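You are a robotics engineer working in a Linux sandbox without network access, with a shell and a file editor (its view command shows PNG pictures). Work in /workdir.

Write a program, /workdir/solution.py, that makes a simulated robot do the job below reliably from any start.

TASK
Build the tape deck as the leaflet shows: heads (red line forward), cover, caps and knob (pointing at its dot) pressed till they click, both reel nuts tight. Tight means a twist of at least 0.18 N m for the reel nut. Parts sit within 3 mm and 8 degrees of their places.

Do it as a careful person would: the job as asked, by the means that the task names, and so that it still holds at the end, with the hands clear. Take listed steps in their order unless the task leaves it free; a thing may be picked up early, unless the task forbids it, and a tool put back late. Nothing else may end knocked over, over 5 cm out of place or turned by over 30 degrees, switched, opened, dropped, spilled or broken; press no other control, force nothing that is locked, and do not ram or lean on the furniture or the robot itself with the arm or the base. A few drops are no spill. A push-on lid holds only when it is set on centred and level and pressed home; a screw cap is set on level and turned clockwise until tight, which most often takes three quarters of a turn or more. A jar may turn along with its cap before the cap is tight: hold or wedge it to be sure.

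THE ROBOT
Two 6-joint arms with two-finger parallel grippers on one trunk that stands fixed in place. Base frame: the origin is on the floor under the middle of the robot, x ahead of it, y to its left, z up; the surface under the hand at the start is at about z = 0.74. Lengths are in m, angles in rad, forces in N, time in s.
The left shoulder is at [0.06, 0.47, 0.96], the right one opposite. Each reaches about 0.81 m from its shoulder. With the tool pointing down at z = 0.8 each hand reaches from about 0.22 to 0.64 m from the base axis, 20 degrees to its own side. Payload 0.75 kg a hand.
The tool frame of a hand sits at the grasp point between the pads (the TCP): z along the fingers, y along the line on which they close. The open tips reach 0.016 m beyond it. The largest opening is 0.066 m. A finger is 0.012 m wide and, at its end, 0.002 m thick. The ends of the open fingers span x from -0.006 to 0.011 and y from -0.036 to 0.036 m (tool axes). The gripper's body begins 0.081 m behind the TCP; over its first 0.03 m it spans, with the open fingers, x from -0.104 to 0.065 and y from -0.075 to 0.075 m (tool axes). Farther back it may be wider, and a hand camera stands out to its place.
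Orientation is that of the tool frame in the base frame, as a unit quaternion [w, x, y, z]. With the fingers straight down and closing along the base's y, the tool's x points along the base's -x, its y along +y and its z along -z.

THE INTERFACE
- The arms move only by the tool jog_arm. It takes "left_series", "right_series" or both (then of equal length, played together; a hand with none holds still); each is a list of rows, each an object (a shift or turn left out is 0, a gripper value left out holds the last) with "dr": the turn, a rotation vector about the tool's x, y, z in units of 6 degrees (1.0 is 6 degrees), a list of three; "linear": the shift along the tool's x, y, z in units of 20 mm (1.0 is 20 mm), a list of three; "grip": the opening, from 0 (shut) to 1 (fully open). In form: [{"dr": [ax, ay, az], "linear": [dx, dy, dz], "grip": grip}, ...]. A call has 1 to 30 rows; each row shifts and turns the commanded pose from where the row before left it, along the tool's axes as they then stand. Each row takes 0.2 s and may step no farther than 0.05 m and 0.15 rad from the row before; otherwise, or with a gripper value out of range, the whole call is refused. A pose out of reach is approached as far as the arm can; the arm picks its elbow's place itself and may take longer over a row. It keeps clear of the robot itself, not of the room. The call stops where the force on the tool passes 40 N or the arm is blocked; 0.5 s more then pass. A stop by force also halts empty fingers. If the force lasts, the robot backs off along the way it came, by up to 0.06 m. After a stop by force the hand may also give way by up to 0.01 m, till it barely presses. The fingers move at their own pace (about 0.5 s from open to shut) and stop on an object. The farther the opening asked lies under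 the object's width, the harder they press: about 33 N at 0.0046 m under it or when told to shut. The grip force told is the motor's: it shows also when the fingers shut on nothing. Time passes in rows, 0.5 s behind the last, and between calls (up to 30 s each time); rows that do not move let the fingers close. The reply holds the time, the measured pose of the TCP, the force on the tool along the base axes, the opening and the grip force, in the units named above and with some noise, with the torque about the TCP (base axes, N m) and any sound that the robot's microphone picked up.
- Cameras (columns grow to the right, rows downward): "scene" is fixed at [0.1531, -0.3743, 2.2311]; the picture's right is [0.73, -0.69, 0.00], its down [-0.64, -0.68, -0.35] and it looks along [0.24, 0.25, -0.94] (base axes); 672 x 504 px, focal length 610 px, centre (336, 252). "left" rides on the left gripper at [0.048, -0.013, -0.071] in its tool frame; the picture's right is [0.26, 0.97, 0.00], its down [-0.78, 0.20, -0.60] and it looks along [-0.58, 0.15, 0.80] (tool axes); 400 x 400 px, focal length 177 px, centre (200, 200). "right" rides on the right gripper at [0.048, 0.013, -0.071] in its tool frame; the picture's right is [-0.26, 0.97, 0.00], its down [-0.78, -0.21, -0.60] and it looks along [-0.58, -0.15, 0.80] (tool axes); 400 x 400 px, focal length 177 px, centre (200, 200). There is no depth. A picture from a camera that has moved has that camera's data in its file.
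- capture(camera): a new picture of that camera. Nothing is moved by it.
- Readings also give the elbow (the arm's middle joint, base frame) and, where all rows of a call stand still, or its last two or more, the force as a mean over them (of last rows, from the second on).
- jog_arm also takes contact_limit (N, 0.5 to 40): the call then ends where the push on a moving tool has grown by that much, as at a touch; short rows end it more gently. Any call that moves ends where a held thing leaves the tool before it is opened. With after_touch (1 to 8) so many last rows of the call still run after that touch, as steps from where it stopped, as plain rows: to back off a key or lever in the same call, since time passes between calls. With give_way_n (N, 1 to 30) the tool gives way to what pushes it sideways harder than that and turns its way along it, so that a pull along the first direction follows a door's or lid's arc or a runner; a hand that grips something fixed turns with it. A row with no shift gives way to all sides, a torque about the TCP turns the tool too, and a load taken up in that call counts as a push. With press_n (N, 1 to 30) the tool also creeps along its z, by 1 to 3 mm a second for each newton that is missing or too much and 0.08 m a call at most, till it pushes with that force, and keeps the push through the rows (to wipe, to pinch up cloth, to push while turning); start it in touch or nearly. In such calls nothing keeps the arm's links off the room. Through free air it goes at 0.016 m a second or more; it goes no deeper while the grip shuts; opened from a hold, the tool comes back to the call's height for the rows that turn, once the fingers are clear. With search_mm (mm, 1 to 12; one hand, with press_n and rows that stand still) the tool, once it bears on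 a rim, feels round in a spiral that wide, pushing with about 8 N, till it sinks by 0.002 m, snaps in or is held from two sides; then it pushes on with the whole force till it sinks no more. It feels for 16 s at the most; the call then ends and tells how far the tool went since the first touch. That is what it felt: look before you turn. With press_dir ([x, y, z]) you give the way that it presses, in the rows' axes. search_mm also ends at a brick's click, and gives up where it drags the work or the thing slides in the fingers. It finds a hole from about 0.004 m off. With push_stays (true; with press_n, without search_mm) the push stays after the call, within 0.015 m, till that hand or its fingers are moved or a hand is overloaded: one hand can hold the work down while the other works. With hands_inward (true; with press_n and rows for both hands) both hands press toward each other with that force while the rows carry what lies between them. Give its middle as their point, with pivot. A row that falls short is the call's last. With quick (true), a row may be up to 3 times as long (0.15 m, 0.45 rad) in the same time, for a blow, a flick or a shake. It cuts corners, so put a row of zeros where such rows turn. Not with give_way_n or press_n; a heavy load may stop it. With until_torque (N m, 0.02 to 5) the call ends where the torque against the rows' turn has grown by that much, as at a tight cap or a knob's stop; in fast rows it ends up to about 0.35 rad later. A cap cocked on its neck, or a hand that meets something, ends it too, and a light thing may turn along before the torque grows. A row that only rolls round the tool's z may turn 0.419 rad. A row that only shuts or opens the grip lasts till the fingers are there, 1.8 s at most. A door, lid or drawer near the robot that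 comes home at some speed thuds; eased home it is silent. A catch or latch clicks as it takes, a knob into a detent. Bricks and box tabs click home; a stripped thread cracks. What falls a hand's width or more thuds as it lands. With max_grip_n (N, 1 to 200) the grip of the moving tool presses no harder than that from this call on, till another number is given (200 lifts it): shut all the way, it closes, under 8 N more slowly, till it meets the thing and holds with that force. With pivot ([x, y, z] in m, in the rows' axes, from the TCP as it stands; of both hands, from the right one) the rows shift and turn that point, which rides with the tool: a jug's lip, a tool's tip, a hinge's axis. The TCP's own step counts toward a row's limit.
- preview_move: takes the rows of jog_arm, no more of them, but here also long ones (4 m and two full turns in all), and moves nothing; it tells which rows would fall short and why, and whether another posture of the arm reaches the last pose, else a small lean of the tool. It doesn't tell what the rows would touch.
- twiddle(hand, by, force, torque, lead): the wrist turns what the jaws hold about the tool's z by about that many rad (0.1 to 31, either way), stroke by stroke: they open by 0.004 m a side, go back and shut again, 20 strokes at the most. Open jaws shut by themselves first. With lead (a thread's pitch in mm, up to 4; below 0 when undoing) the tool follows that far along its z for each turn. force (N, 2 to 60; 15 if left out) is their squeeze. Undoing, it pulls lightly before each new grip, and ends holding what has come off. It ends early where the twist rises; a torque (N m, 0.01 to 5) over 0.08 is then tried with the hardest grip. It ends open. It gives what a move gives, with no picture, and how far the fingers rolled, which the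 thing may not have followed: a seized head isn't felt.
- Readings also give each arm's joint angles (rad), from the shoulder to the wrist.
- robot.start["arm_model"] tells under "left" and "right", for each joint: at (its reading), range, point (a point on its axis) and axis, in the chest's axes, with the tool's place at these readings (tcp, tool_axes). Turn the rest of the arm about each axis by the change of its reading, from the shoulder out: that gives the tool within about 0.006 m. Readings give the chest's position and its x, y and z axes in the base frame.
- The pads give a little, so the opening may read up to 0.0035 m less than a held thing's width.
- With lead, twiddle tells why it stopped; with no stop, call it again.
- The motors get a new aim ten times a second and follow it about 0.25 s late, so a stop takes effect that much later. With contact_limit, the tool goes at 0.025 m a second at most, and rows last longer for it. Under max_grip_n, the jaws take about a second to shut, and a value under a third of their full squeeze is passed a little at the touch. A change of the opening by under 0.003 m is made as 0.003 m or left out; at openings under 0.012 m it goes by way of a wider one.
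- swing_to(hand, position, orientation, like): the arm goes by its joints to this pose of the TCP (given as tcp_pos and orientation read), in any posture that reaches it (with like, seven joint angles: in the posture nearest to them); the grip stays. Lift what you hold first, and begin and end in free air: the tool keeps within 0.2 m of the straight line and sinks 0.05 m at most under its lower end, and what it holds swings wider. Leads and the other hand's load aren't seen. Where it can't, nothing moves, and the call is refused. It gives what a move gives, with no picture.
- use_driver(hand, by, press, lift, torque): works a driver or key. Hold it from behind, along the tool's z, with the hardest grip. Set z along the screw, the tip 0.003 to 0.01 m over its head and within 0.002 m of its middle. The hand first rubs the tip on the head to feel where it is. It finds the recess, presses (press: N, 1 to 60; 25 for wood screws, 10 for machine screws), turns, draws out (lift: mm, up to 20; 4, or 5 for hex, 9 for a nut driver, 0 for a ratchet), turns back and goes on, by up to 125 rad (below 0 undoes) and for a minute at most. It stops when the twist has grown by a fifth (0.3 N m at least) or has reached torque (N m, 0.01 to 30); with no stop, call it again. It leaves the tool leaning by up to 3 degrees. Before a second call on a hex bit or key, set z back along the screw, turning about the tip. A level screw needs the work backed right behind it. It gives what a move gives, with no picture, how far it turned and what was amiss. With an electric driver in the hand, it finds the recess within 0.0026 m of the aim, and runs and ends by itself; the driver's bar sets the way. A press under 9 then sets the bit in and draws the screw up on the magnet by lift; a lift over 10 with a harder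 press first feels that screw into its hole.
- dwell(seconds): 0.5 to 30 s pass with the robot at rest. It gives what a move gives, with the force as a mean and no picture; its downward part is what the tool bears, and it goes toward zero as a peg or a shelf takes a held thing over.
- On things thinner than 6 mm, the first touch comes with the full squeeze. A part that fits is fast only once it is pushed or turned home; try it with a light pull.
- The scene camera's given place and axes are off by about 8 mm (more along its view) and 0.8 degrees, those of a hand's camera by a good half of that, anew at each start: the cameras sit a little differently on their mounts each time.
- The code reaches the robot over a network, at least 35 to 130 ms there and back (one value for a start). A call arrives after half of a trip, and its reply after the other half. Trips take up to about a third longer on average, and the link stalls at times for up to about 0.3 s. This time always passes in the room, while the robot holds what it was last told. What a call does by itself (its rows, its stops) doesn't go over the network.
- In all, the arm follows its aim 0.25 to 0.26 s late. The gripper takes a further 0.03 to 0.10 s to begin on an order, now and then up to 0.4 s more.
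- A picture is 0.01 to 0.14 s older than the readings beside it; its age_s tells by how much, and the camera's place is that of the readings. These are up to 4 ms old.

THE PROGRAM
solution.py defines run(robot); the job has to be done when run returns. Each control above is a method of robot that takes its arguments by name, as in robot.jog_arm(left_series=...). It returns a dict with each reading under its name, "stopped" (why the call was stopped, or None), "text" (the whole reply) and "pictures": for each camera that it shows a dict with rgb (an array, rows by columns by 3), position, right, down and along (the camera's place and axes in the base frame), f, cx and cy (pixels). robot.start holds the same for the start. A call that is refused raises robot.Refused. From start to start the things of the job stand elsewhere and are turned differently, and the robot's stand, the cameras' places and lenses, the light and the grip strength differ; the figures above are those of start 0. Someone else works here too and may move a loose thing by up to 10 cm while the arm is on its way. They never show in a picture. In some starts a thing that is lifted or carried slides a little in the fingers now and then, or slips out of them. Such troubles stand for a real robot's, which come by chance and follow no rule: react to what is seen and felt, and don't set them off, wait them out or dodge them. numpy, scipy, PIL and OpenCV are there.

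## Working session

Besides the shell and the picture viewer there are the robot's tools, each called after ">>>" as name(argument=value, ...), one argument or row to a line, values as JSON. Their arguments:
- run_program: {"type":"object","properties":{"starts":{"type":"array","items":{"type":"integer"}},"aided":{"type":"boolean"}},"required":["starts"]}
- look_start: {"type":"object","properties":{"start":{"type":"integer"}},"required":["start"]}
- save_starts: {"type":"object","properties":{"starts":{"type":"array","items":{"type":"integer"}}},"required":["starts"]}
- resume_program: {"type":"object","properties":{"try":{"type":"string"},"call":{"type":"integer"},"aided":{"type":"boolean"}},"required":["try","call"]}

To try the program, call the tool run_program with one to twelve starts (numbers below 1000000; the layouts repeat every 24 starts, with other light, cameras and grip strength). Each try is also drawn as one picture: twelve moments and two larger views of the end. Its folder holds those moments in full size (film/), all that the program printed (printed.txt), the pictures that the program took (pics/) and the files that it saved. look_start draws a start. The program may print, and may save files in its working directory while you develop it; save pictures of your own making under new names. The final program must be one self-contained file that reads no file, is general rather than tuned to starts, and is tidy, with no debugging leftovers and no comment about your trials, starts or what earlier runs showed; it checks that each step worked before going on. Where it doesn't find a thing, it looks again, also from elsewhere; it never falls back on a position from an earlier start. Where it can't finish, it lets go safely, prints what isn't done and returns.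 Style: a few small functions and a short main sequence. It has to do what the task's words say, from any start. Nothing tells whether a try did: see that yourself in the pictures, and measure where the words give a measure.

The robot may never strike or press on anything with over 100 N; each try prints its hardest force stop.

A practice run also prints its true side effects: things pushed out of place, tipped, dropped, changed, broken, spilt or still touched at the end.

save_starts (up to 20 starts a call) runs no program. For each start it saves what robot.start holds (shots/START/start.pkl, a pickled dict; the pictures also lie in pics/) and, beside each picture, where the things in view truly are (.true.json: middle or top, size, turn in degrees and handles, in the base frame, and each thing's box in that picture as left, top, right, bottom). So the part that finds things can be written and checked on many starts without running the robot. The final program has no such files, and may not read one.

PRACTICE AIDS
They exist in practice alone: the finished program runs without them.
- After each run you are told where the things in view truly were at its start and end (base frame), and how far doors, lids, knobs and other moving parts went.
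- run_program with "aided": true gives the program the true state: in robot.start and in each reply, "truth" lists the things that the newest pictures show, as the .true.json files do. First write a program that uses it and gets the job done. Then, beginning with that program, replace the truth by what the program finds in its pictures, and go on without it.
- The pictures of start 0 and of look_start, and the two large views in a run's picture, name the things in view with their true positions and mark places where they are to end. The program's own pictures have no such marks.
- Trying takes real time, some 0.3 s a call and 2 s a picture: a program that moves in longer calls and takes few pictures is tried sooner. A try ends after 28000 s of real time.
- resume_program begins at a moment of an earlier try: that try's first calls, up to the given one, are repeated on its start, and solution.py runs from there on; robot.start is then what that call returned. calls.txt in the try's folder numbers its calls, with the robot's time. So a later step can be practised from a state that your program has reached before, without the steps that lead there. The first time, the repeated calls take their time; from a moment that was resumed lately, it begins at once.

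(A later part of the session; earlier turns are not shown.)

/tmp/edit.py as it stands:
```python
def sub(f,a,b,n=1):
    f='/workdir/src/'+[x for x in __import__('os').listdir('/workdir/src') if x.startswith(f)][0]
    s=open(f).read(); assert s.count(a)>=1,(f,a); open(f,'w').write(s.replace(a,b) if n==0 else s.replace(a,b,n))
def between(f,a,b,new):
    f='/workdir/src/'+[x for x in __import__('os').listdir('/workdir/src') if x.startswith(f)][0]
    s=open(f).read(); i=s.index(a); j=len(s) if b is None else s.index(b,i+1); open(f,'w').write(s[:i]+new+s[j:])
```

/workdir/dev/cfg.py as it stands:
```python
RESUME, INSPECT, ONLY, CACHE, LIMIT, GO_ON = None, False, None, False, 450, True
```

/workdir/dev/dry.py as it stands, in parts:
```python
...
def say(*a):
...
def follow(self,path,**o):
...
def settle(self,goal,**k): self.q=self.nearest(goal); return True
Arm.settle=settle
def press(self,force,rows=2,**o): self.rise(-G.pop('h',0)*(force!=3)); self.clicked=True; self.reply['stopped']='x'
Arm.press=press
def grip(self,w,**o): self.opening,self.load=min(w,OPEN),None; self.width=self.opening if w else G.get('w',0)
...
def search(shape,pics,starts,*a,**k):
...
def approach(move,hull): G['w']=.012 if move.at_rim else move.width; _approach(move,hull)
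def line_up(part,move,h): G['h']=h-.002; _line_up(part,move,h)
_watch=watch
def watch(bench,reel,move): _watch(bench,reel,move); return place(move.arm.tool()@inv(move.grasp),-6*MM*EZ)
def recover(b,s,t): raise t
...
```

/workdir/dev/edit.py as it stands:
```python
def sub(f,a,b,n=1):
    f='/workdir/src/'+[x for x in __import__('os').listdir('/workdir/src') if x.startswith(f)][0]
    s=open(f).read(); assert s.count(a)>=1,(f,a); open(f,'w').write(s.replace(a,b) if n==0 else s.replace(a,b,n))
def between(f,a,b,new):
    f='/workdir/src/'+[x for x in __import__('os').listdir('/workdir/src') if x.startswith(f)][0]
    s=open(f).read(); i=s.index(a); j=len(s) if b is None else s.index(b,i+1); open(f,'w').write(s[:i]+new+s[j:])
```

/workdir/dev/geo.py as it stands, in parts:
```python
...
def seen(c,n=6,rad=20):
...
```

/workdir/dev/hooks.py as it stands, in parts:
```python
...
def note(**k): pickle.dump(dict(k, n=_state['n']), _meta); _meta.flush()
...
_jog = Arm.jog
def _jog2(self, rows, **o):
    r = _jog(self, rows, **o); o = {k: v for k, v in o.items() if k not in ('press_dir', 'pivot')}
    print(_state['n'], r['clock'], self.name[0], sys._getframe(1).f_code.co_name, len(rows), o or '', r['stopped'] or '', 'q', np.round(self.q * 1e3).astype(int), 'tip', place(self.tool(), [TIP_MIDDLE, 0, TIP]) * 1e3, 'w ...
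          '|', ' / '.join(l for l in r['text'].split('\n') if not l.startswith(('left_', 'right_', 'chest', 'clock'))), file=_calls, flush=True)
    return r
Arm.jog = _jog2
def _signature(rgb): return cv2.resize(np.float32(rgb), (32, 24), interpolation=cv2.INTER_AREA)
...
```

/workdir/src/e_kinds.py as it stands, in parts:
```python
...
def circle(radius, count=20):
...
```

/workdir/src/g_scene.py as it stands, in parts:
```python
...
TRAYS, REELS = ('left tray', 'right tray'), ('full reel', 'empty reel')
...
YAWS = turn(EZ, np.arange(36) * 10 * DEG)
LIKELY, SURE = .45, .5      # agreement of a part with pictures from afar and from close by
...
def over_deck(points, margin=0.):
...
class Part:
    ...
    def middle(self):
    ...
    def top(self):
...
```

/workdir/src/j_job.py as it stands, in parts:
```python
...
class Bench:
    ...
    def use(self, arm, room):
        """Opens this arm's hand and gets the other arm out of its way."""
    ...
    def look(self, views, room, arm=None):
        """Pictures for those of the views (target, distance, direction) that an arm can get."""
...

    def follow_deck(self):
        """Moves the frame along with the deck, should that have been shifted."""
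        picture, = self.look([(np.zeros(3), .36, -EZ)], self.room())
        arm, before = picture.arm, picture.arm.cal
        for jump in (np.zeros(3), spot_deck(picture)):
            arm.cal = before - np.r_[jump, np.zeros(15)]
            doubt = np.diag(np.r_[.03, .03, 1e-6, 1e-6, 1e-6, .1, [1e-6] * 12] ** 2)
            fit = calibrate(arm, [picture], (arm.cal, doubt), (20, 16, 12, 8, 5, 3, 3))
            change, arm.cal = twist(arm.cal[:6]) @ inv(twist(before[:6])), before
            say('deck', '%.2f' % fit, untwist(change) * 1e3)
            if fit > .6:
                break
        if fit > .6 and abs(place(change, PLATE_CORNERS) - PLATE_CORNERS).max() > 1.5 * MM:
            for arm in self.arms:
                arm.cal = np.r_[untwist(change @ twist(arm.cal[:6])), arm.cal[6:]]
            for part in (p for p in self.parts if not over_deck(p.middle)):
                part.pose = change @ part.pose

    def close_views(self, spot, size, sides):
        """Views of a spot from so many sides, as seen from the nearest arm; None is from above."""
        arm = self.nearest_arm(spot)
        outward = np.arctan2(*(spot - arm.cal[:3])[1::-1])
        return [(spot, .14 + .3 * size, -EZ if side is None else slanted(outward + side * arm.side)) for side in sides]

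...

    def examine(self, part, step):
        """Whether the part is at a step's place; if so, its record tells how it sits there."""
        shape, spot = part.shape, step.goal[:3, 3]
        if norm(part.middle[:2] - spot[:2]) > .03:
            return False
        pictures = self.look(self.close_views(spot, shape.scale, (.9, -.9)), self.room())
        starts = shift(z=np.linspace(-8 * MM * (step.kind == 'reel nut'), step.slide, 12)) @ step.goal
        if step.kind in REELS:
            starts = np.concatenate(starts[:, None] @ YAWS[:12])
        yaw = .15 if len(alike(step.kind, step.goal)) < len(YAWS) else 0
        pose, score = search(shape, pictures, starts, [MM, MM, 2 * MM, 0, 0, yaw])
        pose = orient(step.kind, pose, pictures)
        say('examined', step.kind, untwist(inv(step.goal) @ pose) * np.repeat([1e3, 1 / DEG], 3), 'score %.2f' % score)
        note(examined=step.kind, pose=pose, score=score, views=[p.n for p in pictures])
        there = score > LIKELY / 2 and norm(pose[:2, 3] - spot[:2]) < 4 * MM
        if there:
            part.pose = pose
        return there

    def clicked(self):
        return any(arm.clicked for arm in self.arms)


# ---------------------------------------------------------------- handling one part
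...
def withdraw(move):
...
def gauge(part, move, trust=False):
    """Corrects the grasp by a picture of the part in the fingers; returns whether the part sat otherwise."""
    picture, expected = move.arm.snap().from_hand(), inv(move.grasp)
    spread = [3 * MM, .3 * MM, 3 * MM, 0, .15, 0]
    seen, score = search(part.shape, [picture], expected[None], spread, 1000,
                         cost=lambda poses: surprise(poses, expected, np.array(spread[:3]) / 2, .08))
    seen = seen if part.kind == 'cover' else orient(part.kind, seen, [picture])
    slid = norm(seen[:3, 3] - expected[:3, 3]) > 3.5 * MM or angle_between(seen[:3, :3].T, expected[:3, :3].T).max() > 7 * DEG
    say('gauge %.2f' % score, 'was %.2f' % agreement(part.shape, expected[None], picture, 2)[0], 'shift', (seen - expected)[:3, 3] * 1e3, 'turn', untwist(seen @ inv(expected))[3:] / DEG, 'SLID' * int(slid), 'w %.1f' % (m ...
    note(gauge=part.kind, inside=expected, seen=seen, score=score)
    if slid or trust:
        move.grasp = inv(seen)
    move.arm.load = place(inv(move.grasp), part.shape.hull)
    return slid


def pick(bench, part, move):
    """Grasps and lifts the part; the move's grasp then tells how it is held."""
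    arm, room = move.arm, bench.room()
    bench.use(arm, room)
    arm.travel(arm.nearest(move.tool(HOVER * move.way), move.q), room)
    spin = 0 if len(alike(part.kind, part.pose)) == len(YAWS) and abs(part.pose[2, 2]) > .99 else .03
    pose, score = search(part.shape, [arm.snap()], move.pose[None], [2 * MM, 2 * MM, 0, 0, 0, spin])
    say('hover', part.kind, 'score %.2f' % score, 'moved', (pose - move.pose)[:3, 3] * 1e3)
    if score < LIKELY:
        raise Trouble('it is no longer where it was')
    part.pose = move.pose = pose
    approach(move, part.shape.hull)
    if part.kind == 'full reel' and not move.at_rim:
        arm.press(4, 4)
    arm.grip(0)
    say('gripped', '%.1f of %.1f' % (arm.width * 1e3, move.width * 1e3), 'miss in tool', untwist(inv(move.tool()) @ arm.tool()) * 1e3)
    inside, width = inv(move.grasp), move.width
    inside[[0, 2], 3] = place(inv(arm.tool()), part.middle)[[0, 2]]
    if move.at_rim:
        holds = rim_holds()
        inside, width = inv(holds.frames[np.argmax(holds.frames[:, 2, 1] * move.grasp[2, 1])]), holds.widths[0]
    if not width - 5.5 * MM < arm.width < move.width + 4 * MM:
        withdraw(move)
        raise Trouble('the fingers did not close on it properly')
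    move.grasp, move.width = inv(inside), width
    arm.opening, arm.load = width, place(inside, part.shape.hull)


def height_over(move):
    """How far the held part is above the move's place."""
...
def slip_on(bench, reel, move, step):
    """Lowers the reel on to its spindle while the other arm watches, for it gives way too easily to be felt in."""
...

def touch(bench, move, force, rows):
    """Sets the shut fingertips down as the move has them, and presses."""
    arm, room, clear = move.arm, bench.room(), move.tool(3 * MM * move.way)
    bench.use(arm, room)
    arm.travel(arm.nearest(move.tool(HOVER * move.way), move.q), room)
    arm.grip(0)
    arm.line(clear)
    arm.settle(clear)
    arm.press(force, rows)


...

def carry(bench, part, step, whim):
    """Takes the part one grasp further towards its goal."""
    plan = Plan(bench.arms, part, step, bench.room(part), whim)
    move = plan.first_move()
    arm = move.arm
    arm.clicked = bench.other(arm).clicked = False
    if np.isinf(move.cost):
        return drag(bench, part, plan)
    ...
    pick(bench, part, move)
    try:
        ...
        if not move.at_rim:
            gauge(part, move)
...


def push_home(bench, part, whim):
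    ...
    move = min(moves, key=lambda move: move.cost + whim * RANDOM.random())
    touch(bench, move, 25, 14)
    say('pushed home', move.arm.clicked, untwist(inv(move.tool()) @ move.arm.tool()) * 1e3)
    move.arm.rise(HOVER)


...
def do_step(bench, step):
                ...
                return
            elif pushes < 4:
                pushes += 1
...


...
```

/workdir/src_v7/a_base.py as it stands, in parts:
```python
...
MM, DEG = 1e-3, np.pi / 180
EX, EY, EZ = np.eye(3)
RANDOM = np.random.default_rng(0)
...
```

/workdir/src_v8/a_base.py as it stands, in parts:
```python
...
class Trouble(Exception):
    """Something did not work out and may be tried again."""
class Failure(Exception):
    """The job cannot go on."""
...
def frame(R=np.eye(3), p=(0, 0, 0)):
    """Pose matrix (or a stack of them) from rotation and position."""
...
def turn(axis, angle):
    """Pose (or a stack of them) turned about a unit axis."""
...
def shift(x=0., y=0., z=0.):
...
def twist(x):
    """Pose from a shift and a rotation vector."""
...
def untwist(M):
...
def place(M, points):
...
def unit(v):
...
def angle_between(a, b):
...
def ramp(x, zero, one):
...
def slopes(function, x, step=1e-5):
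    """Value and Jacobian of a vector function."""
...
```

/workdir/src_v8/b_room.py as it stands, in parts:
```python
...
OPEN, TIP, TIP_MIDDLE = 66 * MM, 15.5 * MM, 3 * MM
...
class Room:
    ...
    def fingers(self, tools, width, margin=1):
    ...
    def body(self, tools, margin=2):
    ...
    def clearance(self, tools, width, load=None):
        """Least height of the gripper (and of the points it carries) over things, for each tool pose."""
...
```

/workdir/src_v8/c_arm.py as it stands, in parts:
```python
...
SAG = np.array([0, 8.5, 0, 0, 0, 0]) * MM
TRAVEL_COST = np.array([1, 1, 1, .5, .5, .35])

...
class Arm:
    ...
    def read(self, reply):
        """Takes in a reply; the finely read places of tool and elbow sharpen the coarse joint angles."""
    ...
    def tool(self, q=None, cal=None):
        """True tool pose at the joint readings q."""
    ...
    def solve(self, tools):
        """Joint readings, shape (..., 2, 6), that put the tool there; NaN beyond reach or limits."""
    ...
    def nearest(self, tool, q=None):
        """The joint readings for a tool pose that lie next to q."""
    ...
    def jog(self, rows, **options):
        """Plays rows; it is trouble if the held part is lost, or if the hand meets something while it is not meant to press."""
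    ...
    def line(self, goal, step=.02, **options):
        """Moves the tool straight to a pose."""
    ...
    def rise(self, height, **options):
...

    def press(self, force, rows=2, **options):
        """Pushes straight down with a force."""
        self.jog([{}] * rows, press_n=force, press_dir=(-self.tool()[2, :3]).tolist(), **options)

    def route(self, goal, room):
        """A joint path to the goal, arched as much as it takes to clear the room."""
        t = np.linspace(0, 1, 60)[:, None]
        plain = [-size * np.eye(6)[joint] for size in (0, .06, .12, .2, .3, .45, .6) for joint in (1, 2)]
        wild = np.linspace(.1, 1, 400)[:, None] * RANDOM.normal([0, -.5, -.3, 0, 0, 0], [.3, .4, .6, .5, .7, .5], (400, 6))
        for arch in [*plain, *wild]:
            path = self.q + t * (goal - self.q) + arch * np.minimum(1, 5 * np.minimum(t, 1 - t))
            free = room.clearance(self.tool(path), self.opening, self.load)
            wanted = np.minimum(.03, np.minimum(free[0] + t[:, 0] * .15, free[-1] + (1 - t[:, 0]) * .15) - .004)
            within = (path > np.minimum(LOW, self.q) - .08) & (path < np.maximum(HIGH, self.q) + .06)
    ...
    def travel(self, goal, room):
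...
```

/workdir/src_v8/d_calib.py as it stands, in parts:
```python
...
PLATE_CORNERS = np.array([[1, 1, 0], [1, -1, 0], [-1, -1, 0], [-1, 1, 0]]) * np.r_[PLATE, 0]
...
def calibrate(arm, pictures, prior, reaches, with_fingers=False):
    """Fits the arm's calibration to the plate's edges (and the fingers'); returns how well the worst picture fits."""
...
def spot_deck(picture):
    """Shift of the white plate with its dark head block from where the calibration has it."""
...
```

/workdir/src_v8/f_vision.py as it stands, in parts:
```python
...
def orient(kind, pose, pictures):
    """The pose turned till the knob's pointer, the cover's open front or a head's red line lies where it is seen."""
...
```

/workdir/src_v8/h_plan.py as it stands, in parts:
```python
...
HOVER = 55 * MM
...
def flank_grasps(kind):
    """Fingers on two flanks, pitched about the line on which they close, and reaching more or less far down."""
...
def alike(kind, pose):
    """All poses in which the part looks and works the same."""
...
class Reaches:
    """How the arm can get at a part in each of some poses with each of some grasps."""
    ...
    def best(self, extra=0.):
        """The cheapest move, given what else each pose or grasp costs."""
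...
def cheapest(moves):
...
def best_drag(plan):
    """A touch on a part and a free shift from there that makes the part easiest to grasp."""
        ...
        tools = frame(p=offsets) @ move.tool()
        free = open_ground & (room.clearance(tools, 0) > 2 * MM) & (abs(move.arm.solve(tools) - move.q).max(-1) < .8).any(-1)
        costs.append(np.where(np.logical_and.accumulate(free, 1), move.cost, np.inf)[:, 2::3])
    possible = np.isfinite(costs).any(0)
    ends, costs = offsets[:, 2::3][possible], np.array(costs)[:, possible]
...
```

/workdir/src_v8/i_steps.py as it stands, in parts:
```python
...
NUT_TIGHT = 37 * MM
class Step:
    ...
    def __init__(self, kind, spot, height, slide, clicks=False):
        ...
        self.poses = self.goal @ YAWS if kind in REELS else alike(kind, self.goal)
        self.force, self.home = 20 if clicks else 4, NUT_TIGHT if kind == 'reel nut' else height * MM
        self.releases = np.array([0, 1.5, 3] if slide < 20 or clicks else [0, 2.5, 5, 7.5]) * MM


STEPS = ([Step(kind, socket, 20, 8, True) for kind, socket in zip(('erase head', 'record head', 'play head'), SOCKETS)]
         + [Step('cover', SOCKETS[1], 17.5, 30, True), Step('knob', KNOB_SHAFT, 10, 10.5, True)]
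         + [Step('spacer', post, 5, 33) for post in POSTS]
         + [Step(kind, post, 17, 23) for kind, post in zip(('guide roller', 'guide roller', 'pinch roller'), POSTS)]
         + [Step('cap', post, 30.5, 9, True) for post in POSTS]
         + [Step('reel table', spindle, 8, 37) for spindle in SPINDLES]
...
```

```bash
cd /workdir && export OMP_NUM_THREADS=1 OPENBLAS_NUM_THREADS=1; cat > /tmp/e.py <<'E'
exec(open('/workdir/dev/edit.py').read())
sub('c_',"TRAVEL_COST =","STIFFNESS = np.array([150, 270, 350, 80, 100, 50])  # N m per rad\nTRAVEL_COST =")
between('c_','    def press(','    def route','''    def press(self, force, rows=2, **options):
        """Pushes with a force while aiming straight down."""
        self.jog([{}] * rows, press_n=force, press_dir=(-self.tool()[2, :3]).tolist(), **options)

    def bear_down(self, force):
        """Pushes hard on what the hand touches; the aim leans so that the soft joints add no push to the side."""
        J = slopes(lambda q: self.tool(q)[:3, 3], self.q)[1]
        way = unit(-J / STIFFNESS @ J[2])
        self.jog([{}] * 14, press_n=min(-force * way[2], 30), press_dir=(way @ self.tool()[:3, :3]).tolist())

''')
sub('c_',"""            free = room.clearance(self.tool(path), self.opening, self.load)
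""","""            path[:, 2] = np.maximum(path[:, 2], min(self.q[2], goal[2], .5))
            free = room.clearance(self.tool(path), self.opening, self.load)
""")
sub('i_',"""        self.force, self.home = 20 if clicks else 4, NUT_TIGHT if kind == 'reel nut' else height * MM
        self.releases = np.array([0, 1.5, 3] if slide < 20 or clicks else [0, 2.5, 5, 7.5]) * MM
""","""        self.home = NUT_TIGHT if kind == 'reel nut' else height * MM
        self.releases = np.array([-2.5, 0, 2.5] if clicks else [0, 1.5, 3] if slide < 20 else [0, 2.5, 5, 7.5]) * MM

    def askew(self, pose):
        \"\"\"By what angle a part at this place is turned from how it belongs.\"\"\"
        return angle_between(self.poses[:, :3, 0], pose[:3, 0]).min()
""")
between('j_','    def follow_deck','    def close_views','''    def follow_deck(self):
        """Moves the frame along with the deck; returns whether that had been shifted."""
        picture, = self.look([(np.zeros(3), .36, -EZ)], self.room())
        arm, before = picture.arm, picture.arm.cal
        for jump in (np.zeros(3), spot_deck(picture)):
            arm.cal = before - np.r_[jump, np.zeros(15)]
            doubt = np.diag(np.r_[.03, .03, 1e-6, 1e-6, 1e-6, .1, [1e-6] * 12] ** 2)
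            fit = calibrate(arm, [picture], (arm.cal, doubt), (20, 16, 12, 8, 5, 3, 3))
            change, arm.cal = twist(arm.cal[:6]) @ inv(twist(before[:6])), before
            say('deck', '%.2f' % fit, untwist(change) * 1e3)
            if fit > .6:
                break
        if fit < .6 or abs(place(change, PLATE_CORNERS) - PLATE_CORNERS).max() < 1.8 * MM:
            return False
        for arm in self.arms:
            arm.cal = np.r_[untwist(change @ twist(arm.cal[:6])), arm.cal[6:]]
        for part in (p for p in self.parts if not over_deck(p.middle)):
            part.pose = change @ part.pose
        return True

''')
between('j_','    def examine','    def clicked','''    def examine(self, part, step):
        """Whether the part is at a step's place; if so, its record tells how it sits there."""
        shape, spot = part.shape, step.goal[:3, 3]
        if norm(part.middle[:2] - spot[:2]) > .02:
            return False
        starts = shift(z=np.linspace(-8 * MM * (step.kind == 'reel nut'), step.slide, 12)) @ step.goal
        if step.kind in REELS:
            starts = np.concatenate(starts[:, None] @ YAWS[:12])
        yaw = .15 if len(alike(step.kind, step.goal)) < len(YAWS) else 0
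        for _ in range(2):
            pictures = self.look(self.close_views(spot, shape.scale, (.9, -.9)), self.room())
            pose, score = search(shape, pictures, starts, [MM, MM, 2 * MM, 0, 0, yaw])
            pose, aside = orient(step.kind, pose, pictures), norm(pose[:2, 3] - spot[:2])
            say('examined', step.kind, untwist(inv(step.goal) @ pose) * np.repeat([1e3, 1 / DEG], 3), 'score %.2f' % score)
            note(examined=step.kind, pose=pose, score=score, views=[p.n for p in pictures])
            if (score > LIKELY and aside < 2 * MM) or not self.follow_deck():
                break
        there = score > LIKELY / 2 and aside < 4 * MM
        if there:
            part.pose = pose
        return there

''')
between('j_','def line_up','def watch','''def line_up(part, move, height, aside=np.zeros(3)):
    """Holds the part steady at that height over the move's place."""
    goal = move.tool(height * EZ + aside)
    move.arm.line(goal)
    ok = move.arm.settle(goal, point=place(inv(move.tool()), move.pose[:3, 3] - EZ * part.shape.size[2] / 2))
    say('lined up', ok, (move.arm.tool() @ inv(move.grasp) - move.pose)[:3, 3] * 1e3)


def set_down(part, move):
    line_up(part, move, 4 * MM)
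    move.arm.line(move.tool(-1.5 * MM * EZ), step=.005)
    say('set down', (move.arm.tool() @ inv(move.grasp) - move.pose)[:3, 3] * 1e3)
    part.pose = move.pose
    withdraw(move)


def leave(part, move, step):
    """Takes the weight of the hand off a part that is in its place, and lets go."""
    move.arm.rise(MM)
    part.pose = step.goal
    withdraw(move)


def insert(part, move, step):
    """Feels the part into its place, pushes it home and lets go."""
    arm, release = move.arm, move.pose[2, 3] - step.goal[2, 3]
    move.pose[2, 3] = step.goal[2, 3]
    for reach in (4, 7, 10):
        line_up(part, move, step.slide + 5 * MM)
        arm.press(10 if step.clicks else 4, search_mm=reach)
        say('searched', arm.clicked, (arm.tool() @ inv(move.grasp) - move.pose)[:3, 3] * 1e3, arm.reply['stopped'] and 'sank')
        if not arm.clicked and height_over(move) < step.slide - 3 * MM:
            if step.clicks:
                arm.bear_down(28)
            elif height_over(move) > release + 2 * MM:
                arm.press(4, 12)
            say('pressed', arm.clicked, (arm.tool() @ inv(move.grasp) - move.pose)[:3, 3] * 1e3, arm.reply[arm.name + '_force'])
        if arm.clicked or height_over(move) < max(step.slide - 4 * MM, 4.5 * MM):
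            return leave(part, move, step)
        arm.rise(.02)
        gauge(part, move, trust=True)
    raise Trouble('it does not go in')


PECKS = np.r_[[[0, 0, 0]], circle(1.5, 5), circle(3, 8)] * MM


def thread_on(nut, move, step):
    """Sets the nut on the spindle's end, each time a little elsewhere, till a light pull shows that the thread holds it."""
    arm, move.pose[2, 3] = move.arm, step.goal[2, 3]
    for aside in PECKS:
        line_up(nut, move, 7 * MM, aside)
        arm.press(5, 6)
        say('pecked', aside * 1e3, (arm.tool() @ inv(move.grasp) - move.pose)[:3, 3] * 1e3, arm.reply[arm.name + '_force'])
        arm.line(move.tool(aside + 10 * MM * EZ), step=4 * MM)
        say('pulled', (arm.tool() @ inv(move.grasp) - move.pose)[:3, 3] * 1e3, arm.reply[arm.name + '_force'])
        if height_over(move) < 4.5 * MM:
            arm.rise(-4 * MM)
            return leave(nut, move, step)
        gauge(nut, move, trust=True)
    raise Trouble('it does not take the thread')


''')
sub('j_',"""    if move.at_rim:
        slip_on(bench, part, move, step)
    elif final:
        insert(part, move, step)
    else:
        set_down(part, move)
""","""    if move.at_rim:
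        slip_on(bench, part, move, step)
    elif not final:
        set_down(part, move)
    elif part.kind == 'reel nut':
        thread_on(part, move, step)
    else:
        insert(part, move, step)
""")
between('j_','def touch(','def carry','''def touch(bench, move):
    """Sets the shut fingertips down as the move has them."""
    arm, room, clear = move.arm, bench.room(), move.tool(3 * MM * move.way)
    bench.use(arm, room)
    arm.travel(arm.nearest(move.tool(HOVER * move.way), move.q), room)
    arm.grip(0)
    arm.line(clear)
    arm.settle(clear, 1.5 * MM)
    arm.press(3, 5)


def drag(bench, part, plan):
    """Draws a part that cannot be grasped into the open, bit by bit, while the shut fingertips stay on its top."""
    move, offset = best_drag(plan)
    say('drag', move.arm.name, 'tool z', move.tool()[:3, 2], 'x', move.tool()[:3, 0], 'at', (move.pose[:3, 3] - part.middle) * 1e3, 'by', offset * 1e3, 'cost %.1f' % move.cost)
    touch(bench, move)
    arm, start, way, gone = move.arm, move.arm.tool(), unit(offset), np.zeros(3)
    for _ in range(12):
        ahead = frame(p=way * min(gone @ way + .035, norm(offset) + .012)) @ start
        arm.line(ahead, step=.005, press_n=3, press_dir=(-start[2, :3]).tolist())
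        gone = place(arm.tool(), TIP * EZ) - place(start, TIP * EZ)
        say('dragged', gone * 1e3, arm.reply[arm.name + '_force'], arm.reply[arm.name + '_ft_torque'])
        if gone @ way > norm(offset) - 5 * MM or gone[2] < -5 * MM:
            break
    arm.line(frame(p=HOVER * move.way) @ arm.tool())
    part.pose = shift(*gone[:2]) @ part.pose
    bench.follow_deck()


''')
sub('j_',"""    touch(bench, move, 25, 14)
""","""    touch(bench, move)
    move.arm.bear_down(30)
""")
sub('j_',"untwist(inv(move.tool()) @ move.arm.tool()) * 1e3)\n    move.arm.rise(HOVER)","(move.arm.tool() - move.tool())[:3, 3] * 1e3, move.arm.reply[move.arm.name + '_force'])\n    move.arm.rise(HOVER)")
sub('j_',"            elif pushes < 4:","            elif pushes < 4 and step.askew(part.pose) < 6 * DEG:")
sub('j_',"""    if slid or trust:
        move.grasp = inv(seen)
""","""    if slid or trust:
        move.grasp = inv(seen)
    elif part.kind == 'knob':
        move.grasp = inv(frame(seen[:3, :3], expected[:3, 3]))
""")
sub('h_',"""        free = open_ground & (room.clearance(tools, 0) > 2 * MM) & (abs(move.arm.solve(tools) - move.q).max(-1) < .8).any(-1)
        costs.append(np.where(np.logical_and.accumulate(free, 1), move.cost, np.inf)[:, 2::3])
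""","""        free = (open_ground & (room.fingers(tools, 0) > 2 * MM) & (room.body(tools) > 7 * MM)
                & (abs(move.arm.solve(tools) - move.q).max(-1) < .8).any(-1))
        cost = np.where(free, move.cost + 6 * ramp(room.body(tools, 6), .025, .005), np.inf)
        costs.append(np.maximum.accumulate(cost, 1)[:, 2::3])
""")
E
python3 /tmp/e.py
python3 - <<'E'
s=open('/workdir/dev/hooks.py').read()
s=s.replace("""    r = _jog(self, rows, **o); o =""","""    try: r = _jog(self, rows, **o)
    except Trouble: _logjog(self, self.reply, rows, o); raise
    _logjog(self, r, rows, o); return r
def _logjog(self, r, rows, o):
    o =""").replace("sys._getframe(1).f_code.co_name, len(rows)","sys._getframe(2).f_code.co_name, len(rows)").replace("file=_calls, flush=True)\n    return r\n","file=_calls, flush=True)\n")
open('/workdir/dev/hooks.py','w').write(s)
E
cat > dev/exp9.py <<'E'
ONLY = {73: [4, 18, 19], 79: [4, 18, 19], 93: [0, 18, 19], 84: [1, 18, 19], 92: [3, 18, 19], 75: [5, 8, 18], 88: [1, 5, 8], 86: [1, 18, 19], 83: [4, 18, 19]}
CACHE = True
_pecks, _thread = PECKS, thread_on
def thread_on(nut, move, step):
    global PECKS
    a = RANDOM.random() * 7
    PECKS = np.r_[np.outer([3.5, 2.8, 2.1, 1.4, .7], [np.cos(a), np.sin(a), 0]) * MM, _pecks] if step is STEPS[18] else _pecks
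    _thread(nut, move, step)
def tighten(bench, nut):
    raise Failure('skip')
_do = do_step
def do_step(bench, step):
    try: _do(bench, step)
    except Failure as e:
        if str(e) != 'skip': raise
        for p in bench.parts:
            if p.kind == step.kind and norm(p.middle - step.goal[:3, 3]) < .01: p.fitted = True
    if step.kind == 'knob' and _state.get('start') in (73, 79):
        knob = [p for p in bench.parts if p.kind == 'knob'][0]; room = bench.room(knob); g = flank_grasps('knob')
        move = cheapest(Reaches(a, knob.pose[None], g, room).best(g.costs) for a in bench.arms); arm = move.arm
        bench.use(arm, room); arm.travel(arm.nearest(move.tool(HOVER * EZ), move.q), bench.room()); approach(move, knob.shape.hull); arm.grip(0)
        s = arm.tool(); r = arm.follow([arm.nearest(move.pose @ turn(EZ, a * DEG) @ move.grasp) for a in range(1, 16)], until_torque=.2)
        say('TURNED', untwist(arm.tool() @ inv(s))[3:] / DEG, r['stopped'], r[arm.name + '_ft_torque'])
        withdraw(move); bench.examine(knob, step)
E
./build.sh dev/hooks.py dev/cfg.py dev/exp8.py dev/exp9.py; cat dev/dry.py | head -30
```

```text
2088 solution.py
"""Dry run: perfect vision and motion. dry.py [-v] starts..."""
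exec(open('/workdir/dev/o.py').read())
import traceback
V='-v' in sys.argv; G={}; log=[]
def say(*a):
    if V: print(*a)
    if a[0]=='move': log.append(' %s%d%s[%.0f]'%(a[1][0],np.degrees(np.arccos(min(1,-a[3][2]))),'/' if a[7][2]<.99 else '',float(a[8].split()[1])))
    if a[0]=='next': log.append('>%d%s'%(np.degrees(np.arccos(min(1,-a[6][2]))),'' if a[1] else '_'))
    if a[0]=='drag': log.append(' DRAG%s%d%s'%(a[1][0],np.degrees(np.arccos(min(1,-a[3][2]))),np.int32(a[9][:2])))
    if a[0]=='stroke': log.append(' %s%s'%(a[1][0],a[2][6:]))
    if a[0]=='TROUBLE': log.append(' !!'+str(a[1]))
def follow(self,path,**o):
    path=np.array(path)
    if len(path) and abs(np.diff(np.r_[[self.q],path],axis=0)).max()>.6: log.append(' JUMP(%s)'%sys._getframe(2).f_code.co_name)
    self.q=path[-1].copy(); self.reply=dict(self.reply,stopped=None)
    if 'until_torque' in o: G['n']=G.get('n',0)+1; self.reply['stopped']='x' if G['n']%5 in(4,0) else None
    return self.reply
Arm.follow=follow
def settle(self,goal,**k): self.q=self.nearest(goal); return True
Arm.settle=settle
def press(self,force,rows=2,**o): self.rise(-G.pop('h',0)*(force!=3)); self.clicked=True; self.reply['stopped']='x'
Arm.press=press
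def grip(self,w,**o): self.opening,self.load=min(w,OPEN),None; self.width=self.opening if w else G.get('w',0)
Arm.grip=grip
class Pic:
    n=0
    def from_hand(s): return s
Arm.snap=lambda self:Pic()
def search(shape,pics,starts,*a,**k):
    M=starts[0].copy()
```

>>> run_program(
  starts=[73,79,93,84,92,75,88,86,83],
)

```text
start 73: the program ran to its end; ended at 551 s after 312 calls; force stops 0; side effects: none; picture: runs/026_start73/film.png
truly, at the start (base frame, m): reel table middle [0.514, 0.316, 0.748], turned 149.0 degrees; full reel middle [0.651, 0.084, 0.782], turned -100.0 degrees; reel table middle [0.63, -0.673, 0.748], turned 99.0 degrees; empty reel middle [0.633, -0.529, 0.782], turned -44.0 degrees; roller spacer middle [0.548, 0.148, 0.745], turned 111.0 degrees; guide roller middle [0.322, -0.56, 0.747], turned -18.0 degrees; roller spacer middle [0.326, 0.082, 0.745], turned -132.0 degrees; guide roller middle [0.32, -0.363, 0.747], turned -38.0 degrees; pinch roller middle [0.566, -0.414, 0.747], turned -79.0 degrees; reel nut middle [0.395, -0.633, 0.755], turned -119.0 degrees; reel nut middle [0.501, -0.657, 0.754], turned 176.0 degrees; roller cap middle [0.413, -0.432, 0.758], turned 32.0 degrees; roller cap middle [0.348, -0.43, 0.746], turned -135.0 degrees; roller cap middle [0.369, -0.511, 0.746], turned 91.0 degrees; erase head middle [0.495, 0.052, 0.758], turned -90.0 degrees; record head middle [0.644, 0.196, 0.75], turned 37.0 degrees
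truly, at the end (base frame, m): reel table middle [0.514, 0.316, 0.748], turned 149.0 degrees; full reel middle [0.651, 0.084, 0.782], turned -100.0 degrees; reel table middle [0.63, -0.673, 0.748], turned 99.0 degrees; empty reel middle [0.633, -0.529, 0.782], turned -44.0 degrees; roller spacer middle [0.548, 0.148, 0.745], turned 111.0 degrees; guide roller middle [0.322, -0.56, 0.747], turned -18.0 degrees; roller spacer middle [0.326, 0.082, 0.745], turned -132.0 degrees; guide roller middle [0.32, -0.363, 0.747], turned -38.0 degrees; pinch roller middle [0.566, -0.414, 0.747], turned -79.0 degrees; reel nut middle [0.582, -0.28, 0.859], turned -69.0 degrees; reel nut middle [0.582, -0.12, 0.859], turned 170.0 degrees; roller cap middle [0.413, -0.432, 0.758], turned 32.0 degrees; roller cap middle [0.348, -0.43, 0.746], turned -135.0 degrees; roller cap middle [0.369, -0.511, 0.746], turned 91.0 degrees; erase head middle [0.495, 0.052, 0.758], turned -90.0 degrees; record head middle [0.644, 0.196, 0.75], turned 37.0 degrees

start 79: the program ran to its end; ended at 239 s after 129 calls; force stops 0; side effects: none; picture: runs/026_start79/film.png
truly, at the start (base frame, m): reel table middle [0.521, 0.375, 0.748], turned 163.0 degrees; full reel middle [0.551, 0.236, 0.782], turned -112.0 degrees; reel table middle [0.657, -0.482, 0.748], turned -163.0 degrees; empty reel middle [0.559, -0.35, 0.782], turned -92.0 degrees; roller spacer middle [0.278, -0.028, 0.745], turned 59.0 degrees; guide roller middle [0.311, -0.407, 0.747], turned -58.0 degrees; roller spacer middle [0.304, 0.313, 0.745], turned 141.0 degrees; guide roller middle [0.306, -0.24, 0.747], turned 63.0 degrees; roller spacer middle [0.643, 0.187, 0.745], turned -86.0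 degrees; pinch roller middle [0.507, -0.46, 0.747], turned -141.0 degrees; reel nut middle [0.386, -0.497, 0.749], turned -55.0 degrees; reel nut middle [0.428, -0.442, 0.761], turned -93.0 degrees; roller cap middle [0.35, -0.265, 0.758], turned 168.0 degrees; roller cap middle [0.266, -0.301, 0.746], turned -1.0 degrees; roller cap middle [0.401, -0.381, 0.758], turned 149.0 degrees; erase head middle [0.483, 0.236, 0.75], turned -99.0 degrees
truly, at the end (base frame, m): reel table middle [0.521, 0.375, 0.748], turned 163.0 degrees; full reel middle [0.551, 0.236, 0.782], turned -112.0 degrees; reel table middle [0.657, -0.482, 0.748], turned -163.0 degrees; empty reel middle [0.559, -0.35, 0.782], turned -92.0 degrees; roller spacer middle [0.278, -0.028, 0.745], turned 59.0 degrees; guide roller middle [0.311, -0.407, 0.747], turned -58.0 degrees; roller spacer middle [0.304, 0.313, 0.745], turned 141.0 degrees; guide roller middle [0.306, -0.24, 0.747], turned 63.0 degrees; roller spacer middle [0.643, 0.187, 0.745], turned -86.0 degrees; pinch roller middle [0.507, -0.46, 0.747], turned -141.0 degrees; reel nut middle [0.533, -0.13, 0.859], turned -58.0 degrees; reel nut middle [0.533, 0.03, 0.859], turned -167.0 degrees; roller cap middle [0.35, -0.265, 0.758], turned 168.0 degrees; roller cap middle [0.266, -0.301, 0.746], turned -1.0 degrees; roller cap middle [0.401, -0.381, 0.758], turned 149.0 degrees; erase head middle [0.483, 0.236, 0.75], turned -99.0 degrees

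start 93: the program ran to its end; ended at 314 s after 184 calls; force stops 1, the hardest at 40 N; side effects: none; picture: runs/026_start93/film.png
truly, at the start (base frame, m): reel table middle [0.62, 0.36, 0.748], turned 134.0 degrees; full reel middle [0.616, 0.18, 0.782], turned -84.0 degrees; reel table middle [0.65, -0.593, 0.748], turned 24.0 degrees; empty reel middle [0.682, -0.398, 0.782], turned -40.0 degrees; roller spacer middle [0.56, 0.288, 0.745], turned -21.0 degrees; guide roller middle [0.658, -0.53, 0.747], turned 87.0 degrees; roller spacer middle [0.352, 0.215, 0.745], turned -160.0 degrees; guide roller middle [0.536, -0.498, 0.747], turned -135.0 degrees; roller spacer middle [0.359, 0.358, 0.745], turned -140.0 degrees; pinch roller middle [0.431, -0.517, 0.759], turned -7.0 degrees; reel nut middle [0.422, -0.571, 0.749], turned -17.0 degrees; reel nut middle [0.477, -0.496, 0.761], turned -92.0 degrees; roller cap middle [0.355, -0.368, 0.746], turned 63.0 degrees; roller cap middle [0.419, -0.343, 0.758], turned -109.0 degrees; roller cap middle [0.349, -0.312, 0.746], turned -25.0 degrees; erase head middle [0.526, 0.105, 0.75], turned 91.0 degrees
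truly, at the end (base frame, m): reel table middle [0.62, 0.36, 0.748], turned 134.0 degrees; full reel middle [0.616, 0.18, 0.782], turned -84.0 degrees; reel table middle [0.65, -0.593, 0.748], turned 24.0 degrees; empty reel middle [0.682, -0.398, 0.782], turned -40.0 degrees; roller spacer middle [0.56, 0.288, 0.745], turned -21.0 degrees; guide roller middle [0.658, -0.53, 0.747], turned 87.0 degrees; roller spacer middle [0.352, 0.215, 0.745], turned -160.0 degrees; roller spacer middle [0.359, 0.358, 0.745], turned -140.0 degrees; pinch roller middle [0.431, -0.517, 0.759], turned -7.0 degrees; reel nut middle [0.583, -0.18, 0.859], turned -66.0 degrees; reel nut middle [0.583, -0.02, 0.859], turned -148.0 degrees; roller cap middle [0.355, -0.368, 0.746], turned 63.0 degrees; roller cap middle [0.419, -0.343, 0.758], turned -109.0 degrees; roller cap middle [0.349, -0.312, 0.746], turned -25.0 degrees; erase head middle [0.457, -0.051, 0.832], turned -90.0 degrees; record head middle [0.478, 0.266, 0.758], turned -88.0 degrees

start 84: the program ran to its end; ended at 474 s after 245 calls; force stops 0; side effects: none; picture: runs/026_start84/film.png
truly, at the start (base frame, m): reel table middle [0.735, 0.396, 0.748], turned 1.0 degrees; full reel middle [0.61, 0.234, 0.782], turned -101.0 degrees; reel table middle [0.672, -0.427, 0.748], turned 83.0 degrees; empty reel middle [0.633, -0.329, 0.782], turned -78.0 degrees; roller spacer middle [0.391, 0.384, 0.745], turned 40.0 degrees; roller spacer middle [0.536, 0.334, 0.745], turned -13.0 degrees; guide roller middle [0.383, -0.251, 0.747], turned -163.0 degrees; roller spacer middle [0.604, 0.387, 0.745], turned -125.0 degrees; pinch roller middle [0.375, -0.378, 0.753], turned 140.0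 degrees; reel nut middle [0.419, -0.496, 0.749], turned 147.0 degrees; reel nut middle [0.524, -0.413, 0.749], turned 107.0 degrees; roller cap middle [0.343, -0.178, 0.746], turned -179.0 degrees; roller cap middle [0.322, -0.335, 0.746], turned 76.0 degrees; roller cap middle [0.435, -0.381, 0.758], turned 167.0 degrees; erase head middle [0.463, 0.216, 0.758], turned -73.0 degrees; record head middle [0.427, 0.331, 0.758], turned -73.0 degrees
truly, at the end (base frame, m): reel table middle [0.735, 0.396, 0.748], turned 1.0 degrees; full reel middle [0.61, 0.234, 0.782], turned -101.0 degrees; reel table middle [0.672, -0.427, 0.748], turned 83.0 degrees; empty reel middle [0.633, -0.329, 0.782], turned -78.0 degrees; roller spacer middle [0.391, 0.384, 0.745], turned 40.0 degrees; guide roller middle [0.538, -0.362, 0.747], turned 156.0 degrees; roller spacer middle [0.536, 0.334, 0.745], turned -13.0 degrees; guide roller middle [0.383, -0.251, 0.747], turned -163.0 degrees; roller spacer middle [0.604, 0.387, 0.745], turned -125.0 degrees; pinch roller middle [0.375, -0.378, 0.753], turned 142.0 degrees; reel nut middle [0.583, -0.13, 0.859], turned 71.0 degrees; reel nut middle [0.583, 0.03, 0.859], turned 114.0 degrees; roller cap middle [0.343, -0.178, 0.746], turned -179.0 degrees; roller cap middle [0.322, -0.335, 0.746], turned 76.0 degrees; roller cap middle [0.434, -0.381, 0.758], turned 167.0 degrees; erase head middle [0.463, 0.216, 0.758], turned -73.0 degrees

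start 92: the program ran to its end; ended at 1477 s after 791 calls; force stops 1, the hardest at 42 N; side effects: none; picture: runs/026_start92/film.png
truly, at the start (base frame, m): reel table middle [0.531, 0.272, 0.748], turned -78.0 degrees; full reel middle [0.682, 0.094, 0.782], turned -108.0 degrees; reel table middle [0.65, -0.669, 0.748], turned -169.0 degrees; empty reel middle [0.615, -0.487, 0.782], turned -70.0 degrees; roller spacer middle [0.368, 0.099, 0.745], turned 157.0 degrees; guide roller middle [0.659, -0.412, 0.747], turned 28.0 degrees; roller spacer middle [0.552, 0.332, 0.745], turned -42.0 degrees; guide roller middle [0.576, -0.694, 0.747], turned 154.0 degrees; roller spacer middle [0.608, 0.302, 0.745], turned 6.0 degrees; pinch roller middle [0.486, -0.664, 0.747], turned 121.0 degrees; reel nut middle [0.38, -0.605, 0.761], turned -116.0 degrees; reel nut middle [0.543, -0.589, 0.749], turned 179.0 degrees; roller cap middle [0.441, -0.434, 0.758], turned 154.0 degrees; roller cap middle [0.4, -0.474, 0.758], turned -89.0 degrees; roller cap middle [0.374, -0.539, 0.758], turned -136.0 degrees; erase head middle [0.482, 0.046, 0.758], turned -88.0 degrees
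truly, at the end (base frame, m): reel table middle [0.531, 0.272, 0.748], turned -78.0 degrees; full reel middle [0.682, 0.094, 0.782], turned -108.0 degrees; reel table middle [0.65, -0.669, 0.748], turned -169.0 degrees; empty reel middle [0.615, -0.487, 0.782], turned -70.0 degrees; roller spacer middle [0.368, 0.099, 0.745], turned 157.0 degrees; guide roller middle [0.659, -0.412, 0.747], turned 28.0 degrees; roller spacer middle [0.552, 0.332, 0.745], turned -42.0 degrees; guide roller middle [0.576, -0.694, 0.747], turned 154.0 degrees; roller spacer middle [0.608, 0.302, 0.745], turned 6.0 degrees; pinch roller middle [0.486, -0.664, 0.747], turned 121.0 degrees; reel nut middle [0.583, -0.28, 0.859], turned 110.0 degrees; reel nut middle [0.406, -0.048, 0.829], turned 12.0 degrees; roller cap middle [0.441, -0.434, 0.758], turned 154.0 degrees; roller cap middle [0.4, -0.474, 0.758], turned -89.0 degrees; roller cap middle [0.374, -0.539, 0.758], turned -136.0 degrees; erase head middle [0.482, 0.046, 0.758], turned -88.0 degrees
FAILED 3 dev time limit
FAILED 18 dev time limit

start 75: the program ran to its end; ended at 299 s after 153 calls; force stops 1, the hardest at 40 N; side effects: none; picture: runs/026_start75/film.png
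truly, at the start (base frame, m): reel table middle [0.673, 0.21, 0.748], turned 75.0 degrees; full reel middle [0.515, 0.185, 0.782], turned -115.0 degrees; reel table middle [0.617, -0.497, 0.748], turned 166.0 degrees; empty reel middle [0.501, -0.393, 0.782], turned -50.0 degrees; roller spacer middle [0.249, -0.044, 0.745], turned 59.0 degrees; guide roller middle [0.598, -0.195, 0.747], turned -178.0 degrees; roller spacer middle [0.577, 0.33, 0.745], turned 148.0 degrees; guide roller middle [0.265, -0.489, 0.747], turned -5.0 degrees; roller spacer middle [0.267, 0.21, 0.745], turned -16.0 degrees; pinch roller middle [0.411, -0.324, 0.759], turned -116.0 degrees; reel nut middle [0.233, -0.438, 0.749], turned -175.0 degrees; reel nut middle [0.345, -0.559, 0.749], turned -151.0 degrees; roller cap middle [0.246, -0.295, 0.746], turned 178.0 degrees; roller cap middle [0.306, -0.368, 0.758], turned -115.0 degrees; roller cap middle [0.234, -0.373, 0.746], turned 1.0 degrees; erase head middle [0.439, 0.191, 0.75], turned 33.0 degrees
truly, at the end (base frame, m): reel table middle [0.673, 0.21, 0.748], turned 75.0 degrees; full reel middle [0.515, 0.185, 0.782], turned -115.0 degrees; reel table middle [0.617, -0.497, 0.748], turned 166.0 degrees; empty reel middle [0.501, -0.393, 0.782], turned -50.0 degrees; roller spacer middle [0.385, 0.035, 0.82], turned 64.0 degrees; guide roller middle [0.385, 0.036, 0.832], turned -151.0 degrees; roller spacer middle [0.577, 0.33, 0.745], turned 148.0 degrees; guide roller middle [0.265, -0.489, 0.747], turned -5.0 degrees; roller spacer middle [0.267, 0.21, 0.745], turned -16.0 degrees; pinch roller middle [0.411, -0.324, 0.759], turned -116.0 degrees; reel nut middle [0.481, -0.026, 0.859], turned 67.0 degrees;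 reel nut middle [0.345, -0.559, 0.749], turned -151.0 degrees; roller cap middle [0.246, -0.295, 0.746], turned 178.0 degrees; roller cap middle [0.306, -0.368, 0.758], turned -115.0 degrees; roller cap middle [0.234, -0.373, 0.746], turned 1.0 degrees; erase head middle [0.439, 0.191, 0.75], turned 33.0 degrees

start 88: the program ran to its end; ended at 955 s after 438 calls; force stops 0; side effects: none; picture: runs/026_start88/film.png
truly, at the start (base frame, m): reel table middle [0.631, 0.295, 0.748], turned -91.0 degrees; full reel middle [0.564, 0.186, 0.782], turned -102.0 degrees; reel table middle [0.715, -0.494, 0.748], turned -112.0 degrees; empty reel middle [0.544, -0.457, 0.782], turned -83.0 degrees; roller spacer middle [0.711, 0.212, 0.745], turned -9.0 degrees; guide roller middle [0.648, -0.207, 0.747], turned -26.0 degrees; roller spacer middle [0.422, 0.198, 0.757], turned 145.0 degrees; guide roller middle [0.33, -0.402, 0.753], turned 22.0 degrees; roller spacer middle [0.266, 0.18, 0.745], turned 175.0 degrees; pinch roller middle [0.509, -0.639, 0.747], turned 112.0 degrees; reel nut middle [0.396, -0.599, 0.754], turned -10.0 degrees; reel nut middle [0.498, -0.537, 0.749], turned -77.0 degrees; roller cap middle [0.303, -0.362, 0.746], turned 4.0 degrees; roller cap middle [0.278, -0.486, 0.746], turned 116.0 degrees; roller cap middle [0.319, -0.466, 0.746], turned 4.0 degrees; erase head middle [0.619, 0.086, 0.75], turned 80.0 degrees
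truly, at the end (base frame, m): reel table middle [0.631, 0.295, 0.748], turned -91.0 degrees; full reel middle [0.564, 0.186, 0.782], turned -102.0 degrees; reel table middle [0.715, -0.494, 0.748], turned -112.0 degrees; empty reel middle [0.544, -0.457, 0.782], turned -83.0 degrees; roller spacer middle [0.711, 0.212, 0.745], turned -9.0 degrees; guide roller middle [0.649, -0.233, 0.752], turned -4.0 degrees; roller spacer middle [0.435, -0.012, 0.82], turned 51.0 degrees; guide roller middle [0.33, -0.402, 0.753], turned 22.0 degrees; roller spacer middle [0.266, 0.18, 0.745], turned 175.0 degrees; pinch roller middle [0.509, -0.639, 0.747], turned 112.0 degrees; reel nut middle [0.396, -0.599, 0.754], turned -10.0 degrees; reel nut middle [0.498, -0.537, 0.749], turned -77.0 degrees; roller cap middle [0.303, -0.362, 0.746], turned 4.0 degrees; roller cap middle [0.278, -0.486, 0.746], turned 116.0 degrees; roller cap middle [0.319, -0.466, 0.746], turned 4.0 degrees; erase head middle [0.619, 0.086, 0.75], turned 80.0 degrees
FAILED 8 dev time limit

start 86: the program ran to its end; ended at 667 s after 362 calls; force stops 0; side effects: none; picture: runs/026_start86/film.png
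truly, at the start (base frame, m): reel table middle [0.688, 0.336, 0.748], turned 55.0 degrees; full reel middle [0.523, 0.32, 0.782], turned -116.0 degrees; reel table middle [0.475, -0.472, 0.748], turned 90.0 degrees; empty reel middle [0.548, -0.288, 0.782], turned -69.0 degrees; roller spacer middle [0.615, 0.23, 0.745], turned 149.0 degrees; guide roller middle [0.609, -0.144, 0.747], turned 6.0 degrees; roller spacer middle [0.62, 0.109, 0.745], turned -125.0 degrees; guide roller middle [0.461, -0.367, 0.747], turned -30.0 degrees; roller spacer middle [0.377, 0.286, 0.747], turned 83.0 degrees; pinch roller middle [0.417, -0.478, 0.747], turned -6.0 degrees; reel nut middle [0.261, -0.446, 0.749], turned -118.0 degrees; reel nut middle [0.379, -0.431, 0.754], turned 30.0 degrees; roller cap middle [0.229, -0.133, 0.746], turned 155.0 degrees; roller cap middle [0.236, -0.293, 0.746], turned -66.0 degrees; roller cap middle [0.23, -0.357, 0.746], turned -14.0 degrees; erase head middle [0.432, 0.237, 0.75], turned 89.0 degrees
truly, at the end (base frame, m): reel table middle [0.688, 0.336, 0.748], turned 55.0 degrees; full reel middle [0.523, 0.32, 0.782], turned -116.0 degrees; reel table middle [0.475, -0.472, 0.748], turned 90.0 degrees; empty reel middle [0.548, -0.288, 0.782], turned -69.0 degrees; roller spacer middle [0.615, 0.23, 0.745], turned 149.0 degrees; guide roller middle [0.609, -0.144, 0.747], turned 6.0 degrees; roller spacer middle [0.62, 0.109, 0.745], turned -125.0 degrees; guide roller middle [0.461, -0.367, 0.747], turned -30.0 degrees; roller spacer middle [0.377, 0.286, 0.747], turned 83.0 degrees; pinch roller middle [0.417, -0.478, 0.747], turned -6.0 degrees; reel nut middle [0.485, -0.083, 0.861], turned 21.0 degrees; reel nut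 middle [0.483, 0.08, 0.859], turned -124.0 degrees; roller cap middle [0.229, -0.133, 0.746], turned 155.0 degrees; roller cap middle [0.236, -0.293, 0.746], turned -66.0 degrees; roller cap middle [0.23, -0.357, 0.746], turned -14.0 degrees; erase head middle [0.432, 0.237, 0.75], turned 89.0 degrees

start 83: the program ran to its end; ended at 438 s after 239 calls; force stops 0; side effects: none; picture: runs/026_start83/film.png
truly, at the start (base frame, m): reel table middle [0.628, 0.335, 0.748], turned 29.0 degrees; full reel middle [0.626, 0.08, 0.782], turned -111.0 degrees; reel table middle [0.659, -0.709, 0.748], turned 23.0 degrees; empty reel middle [0.619, -0.486, 0.782], turned -64.0 degrees; roller spacer middle [0.569, 0.188, 0.745], turned 166.0 degrees; guide roller middle [0.694, -0.564, 0.747], turned 33.0 degrees; roller spacer middle [0.47, 0.273, 0.745], turned 152.0 degrees; guide roller middle [0.686, -0.439, 0.747], turned 101.0 degrees; roller spacer middle [0.327, -0.022, 0.745], turned 153.0 degrees; pinch roller middle [0.539, -0.607, 0.755], turned 29.0 degrees; reel nut middle [0.363, -0.619, 0.749], turned -152.0 degrees; reel nut middle [0.441, -0.684, 0.749], turned -81.0 degrees; roller cap middle [0.338, -0.349, 0.746], turned 44.0 degrees; roller cap middle [0.427, -0.487, 0.758], turned 71.0 degrees; roller cap middle [0.363, -0.493, 0.746], turned 20.0 degrees; erase head middle [0.549, 0.006, 0.75], turned -134.0 degrees
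truly, at the end (base frame, m): reel table middle [0.628, 0.335, 0.748], turned 29.0 degrees; full reel middle [0.626, 0.08, 0.782], turned -111.0 degrees; reel table middle [0.659, -0.709, 0.748], turned 23.0 degrees; empty reel middle [0.619, -0.486, 0.782], turned -64.0 degrees; roller spacer middle [0.569, 0.188, 0.745], turned 166.0 degrees; guide roller middle [0.694, -0.564, 0.747], turned 33.0 degrees; roller spacer middle [0.47, 0.273, 0.745], turned 152.0 degrees; guide roller middle [0.686, -0.439, 0.747], turned 101.0 degrees; roller spacer middle [0.327, -0.022, 0.745], turned 153.0 degrees; pinch roller middle [0.539, -0.607, 0.755], turned 29.0 degrees; reel nut middle [0.583, -0.119, 0.861], turned 65.0 degrees; reel nut middle [0.583, -0.28, 0.859], turned -154.0 degrees; roller cap middle [0.338, -0.349, 0.746], turned 44.0 degrees; roller cap middle [0.427, -0.487, 0.758], turned 71.0 degrees; roller cap middle [0.363, -0.493, 0.746], turned 20.0 degrees; erase head middle [0.549, 0.006, 0.75], turned -134.0 degrees
```

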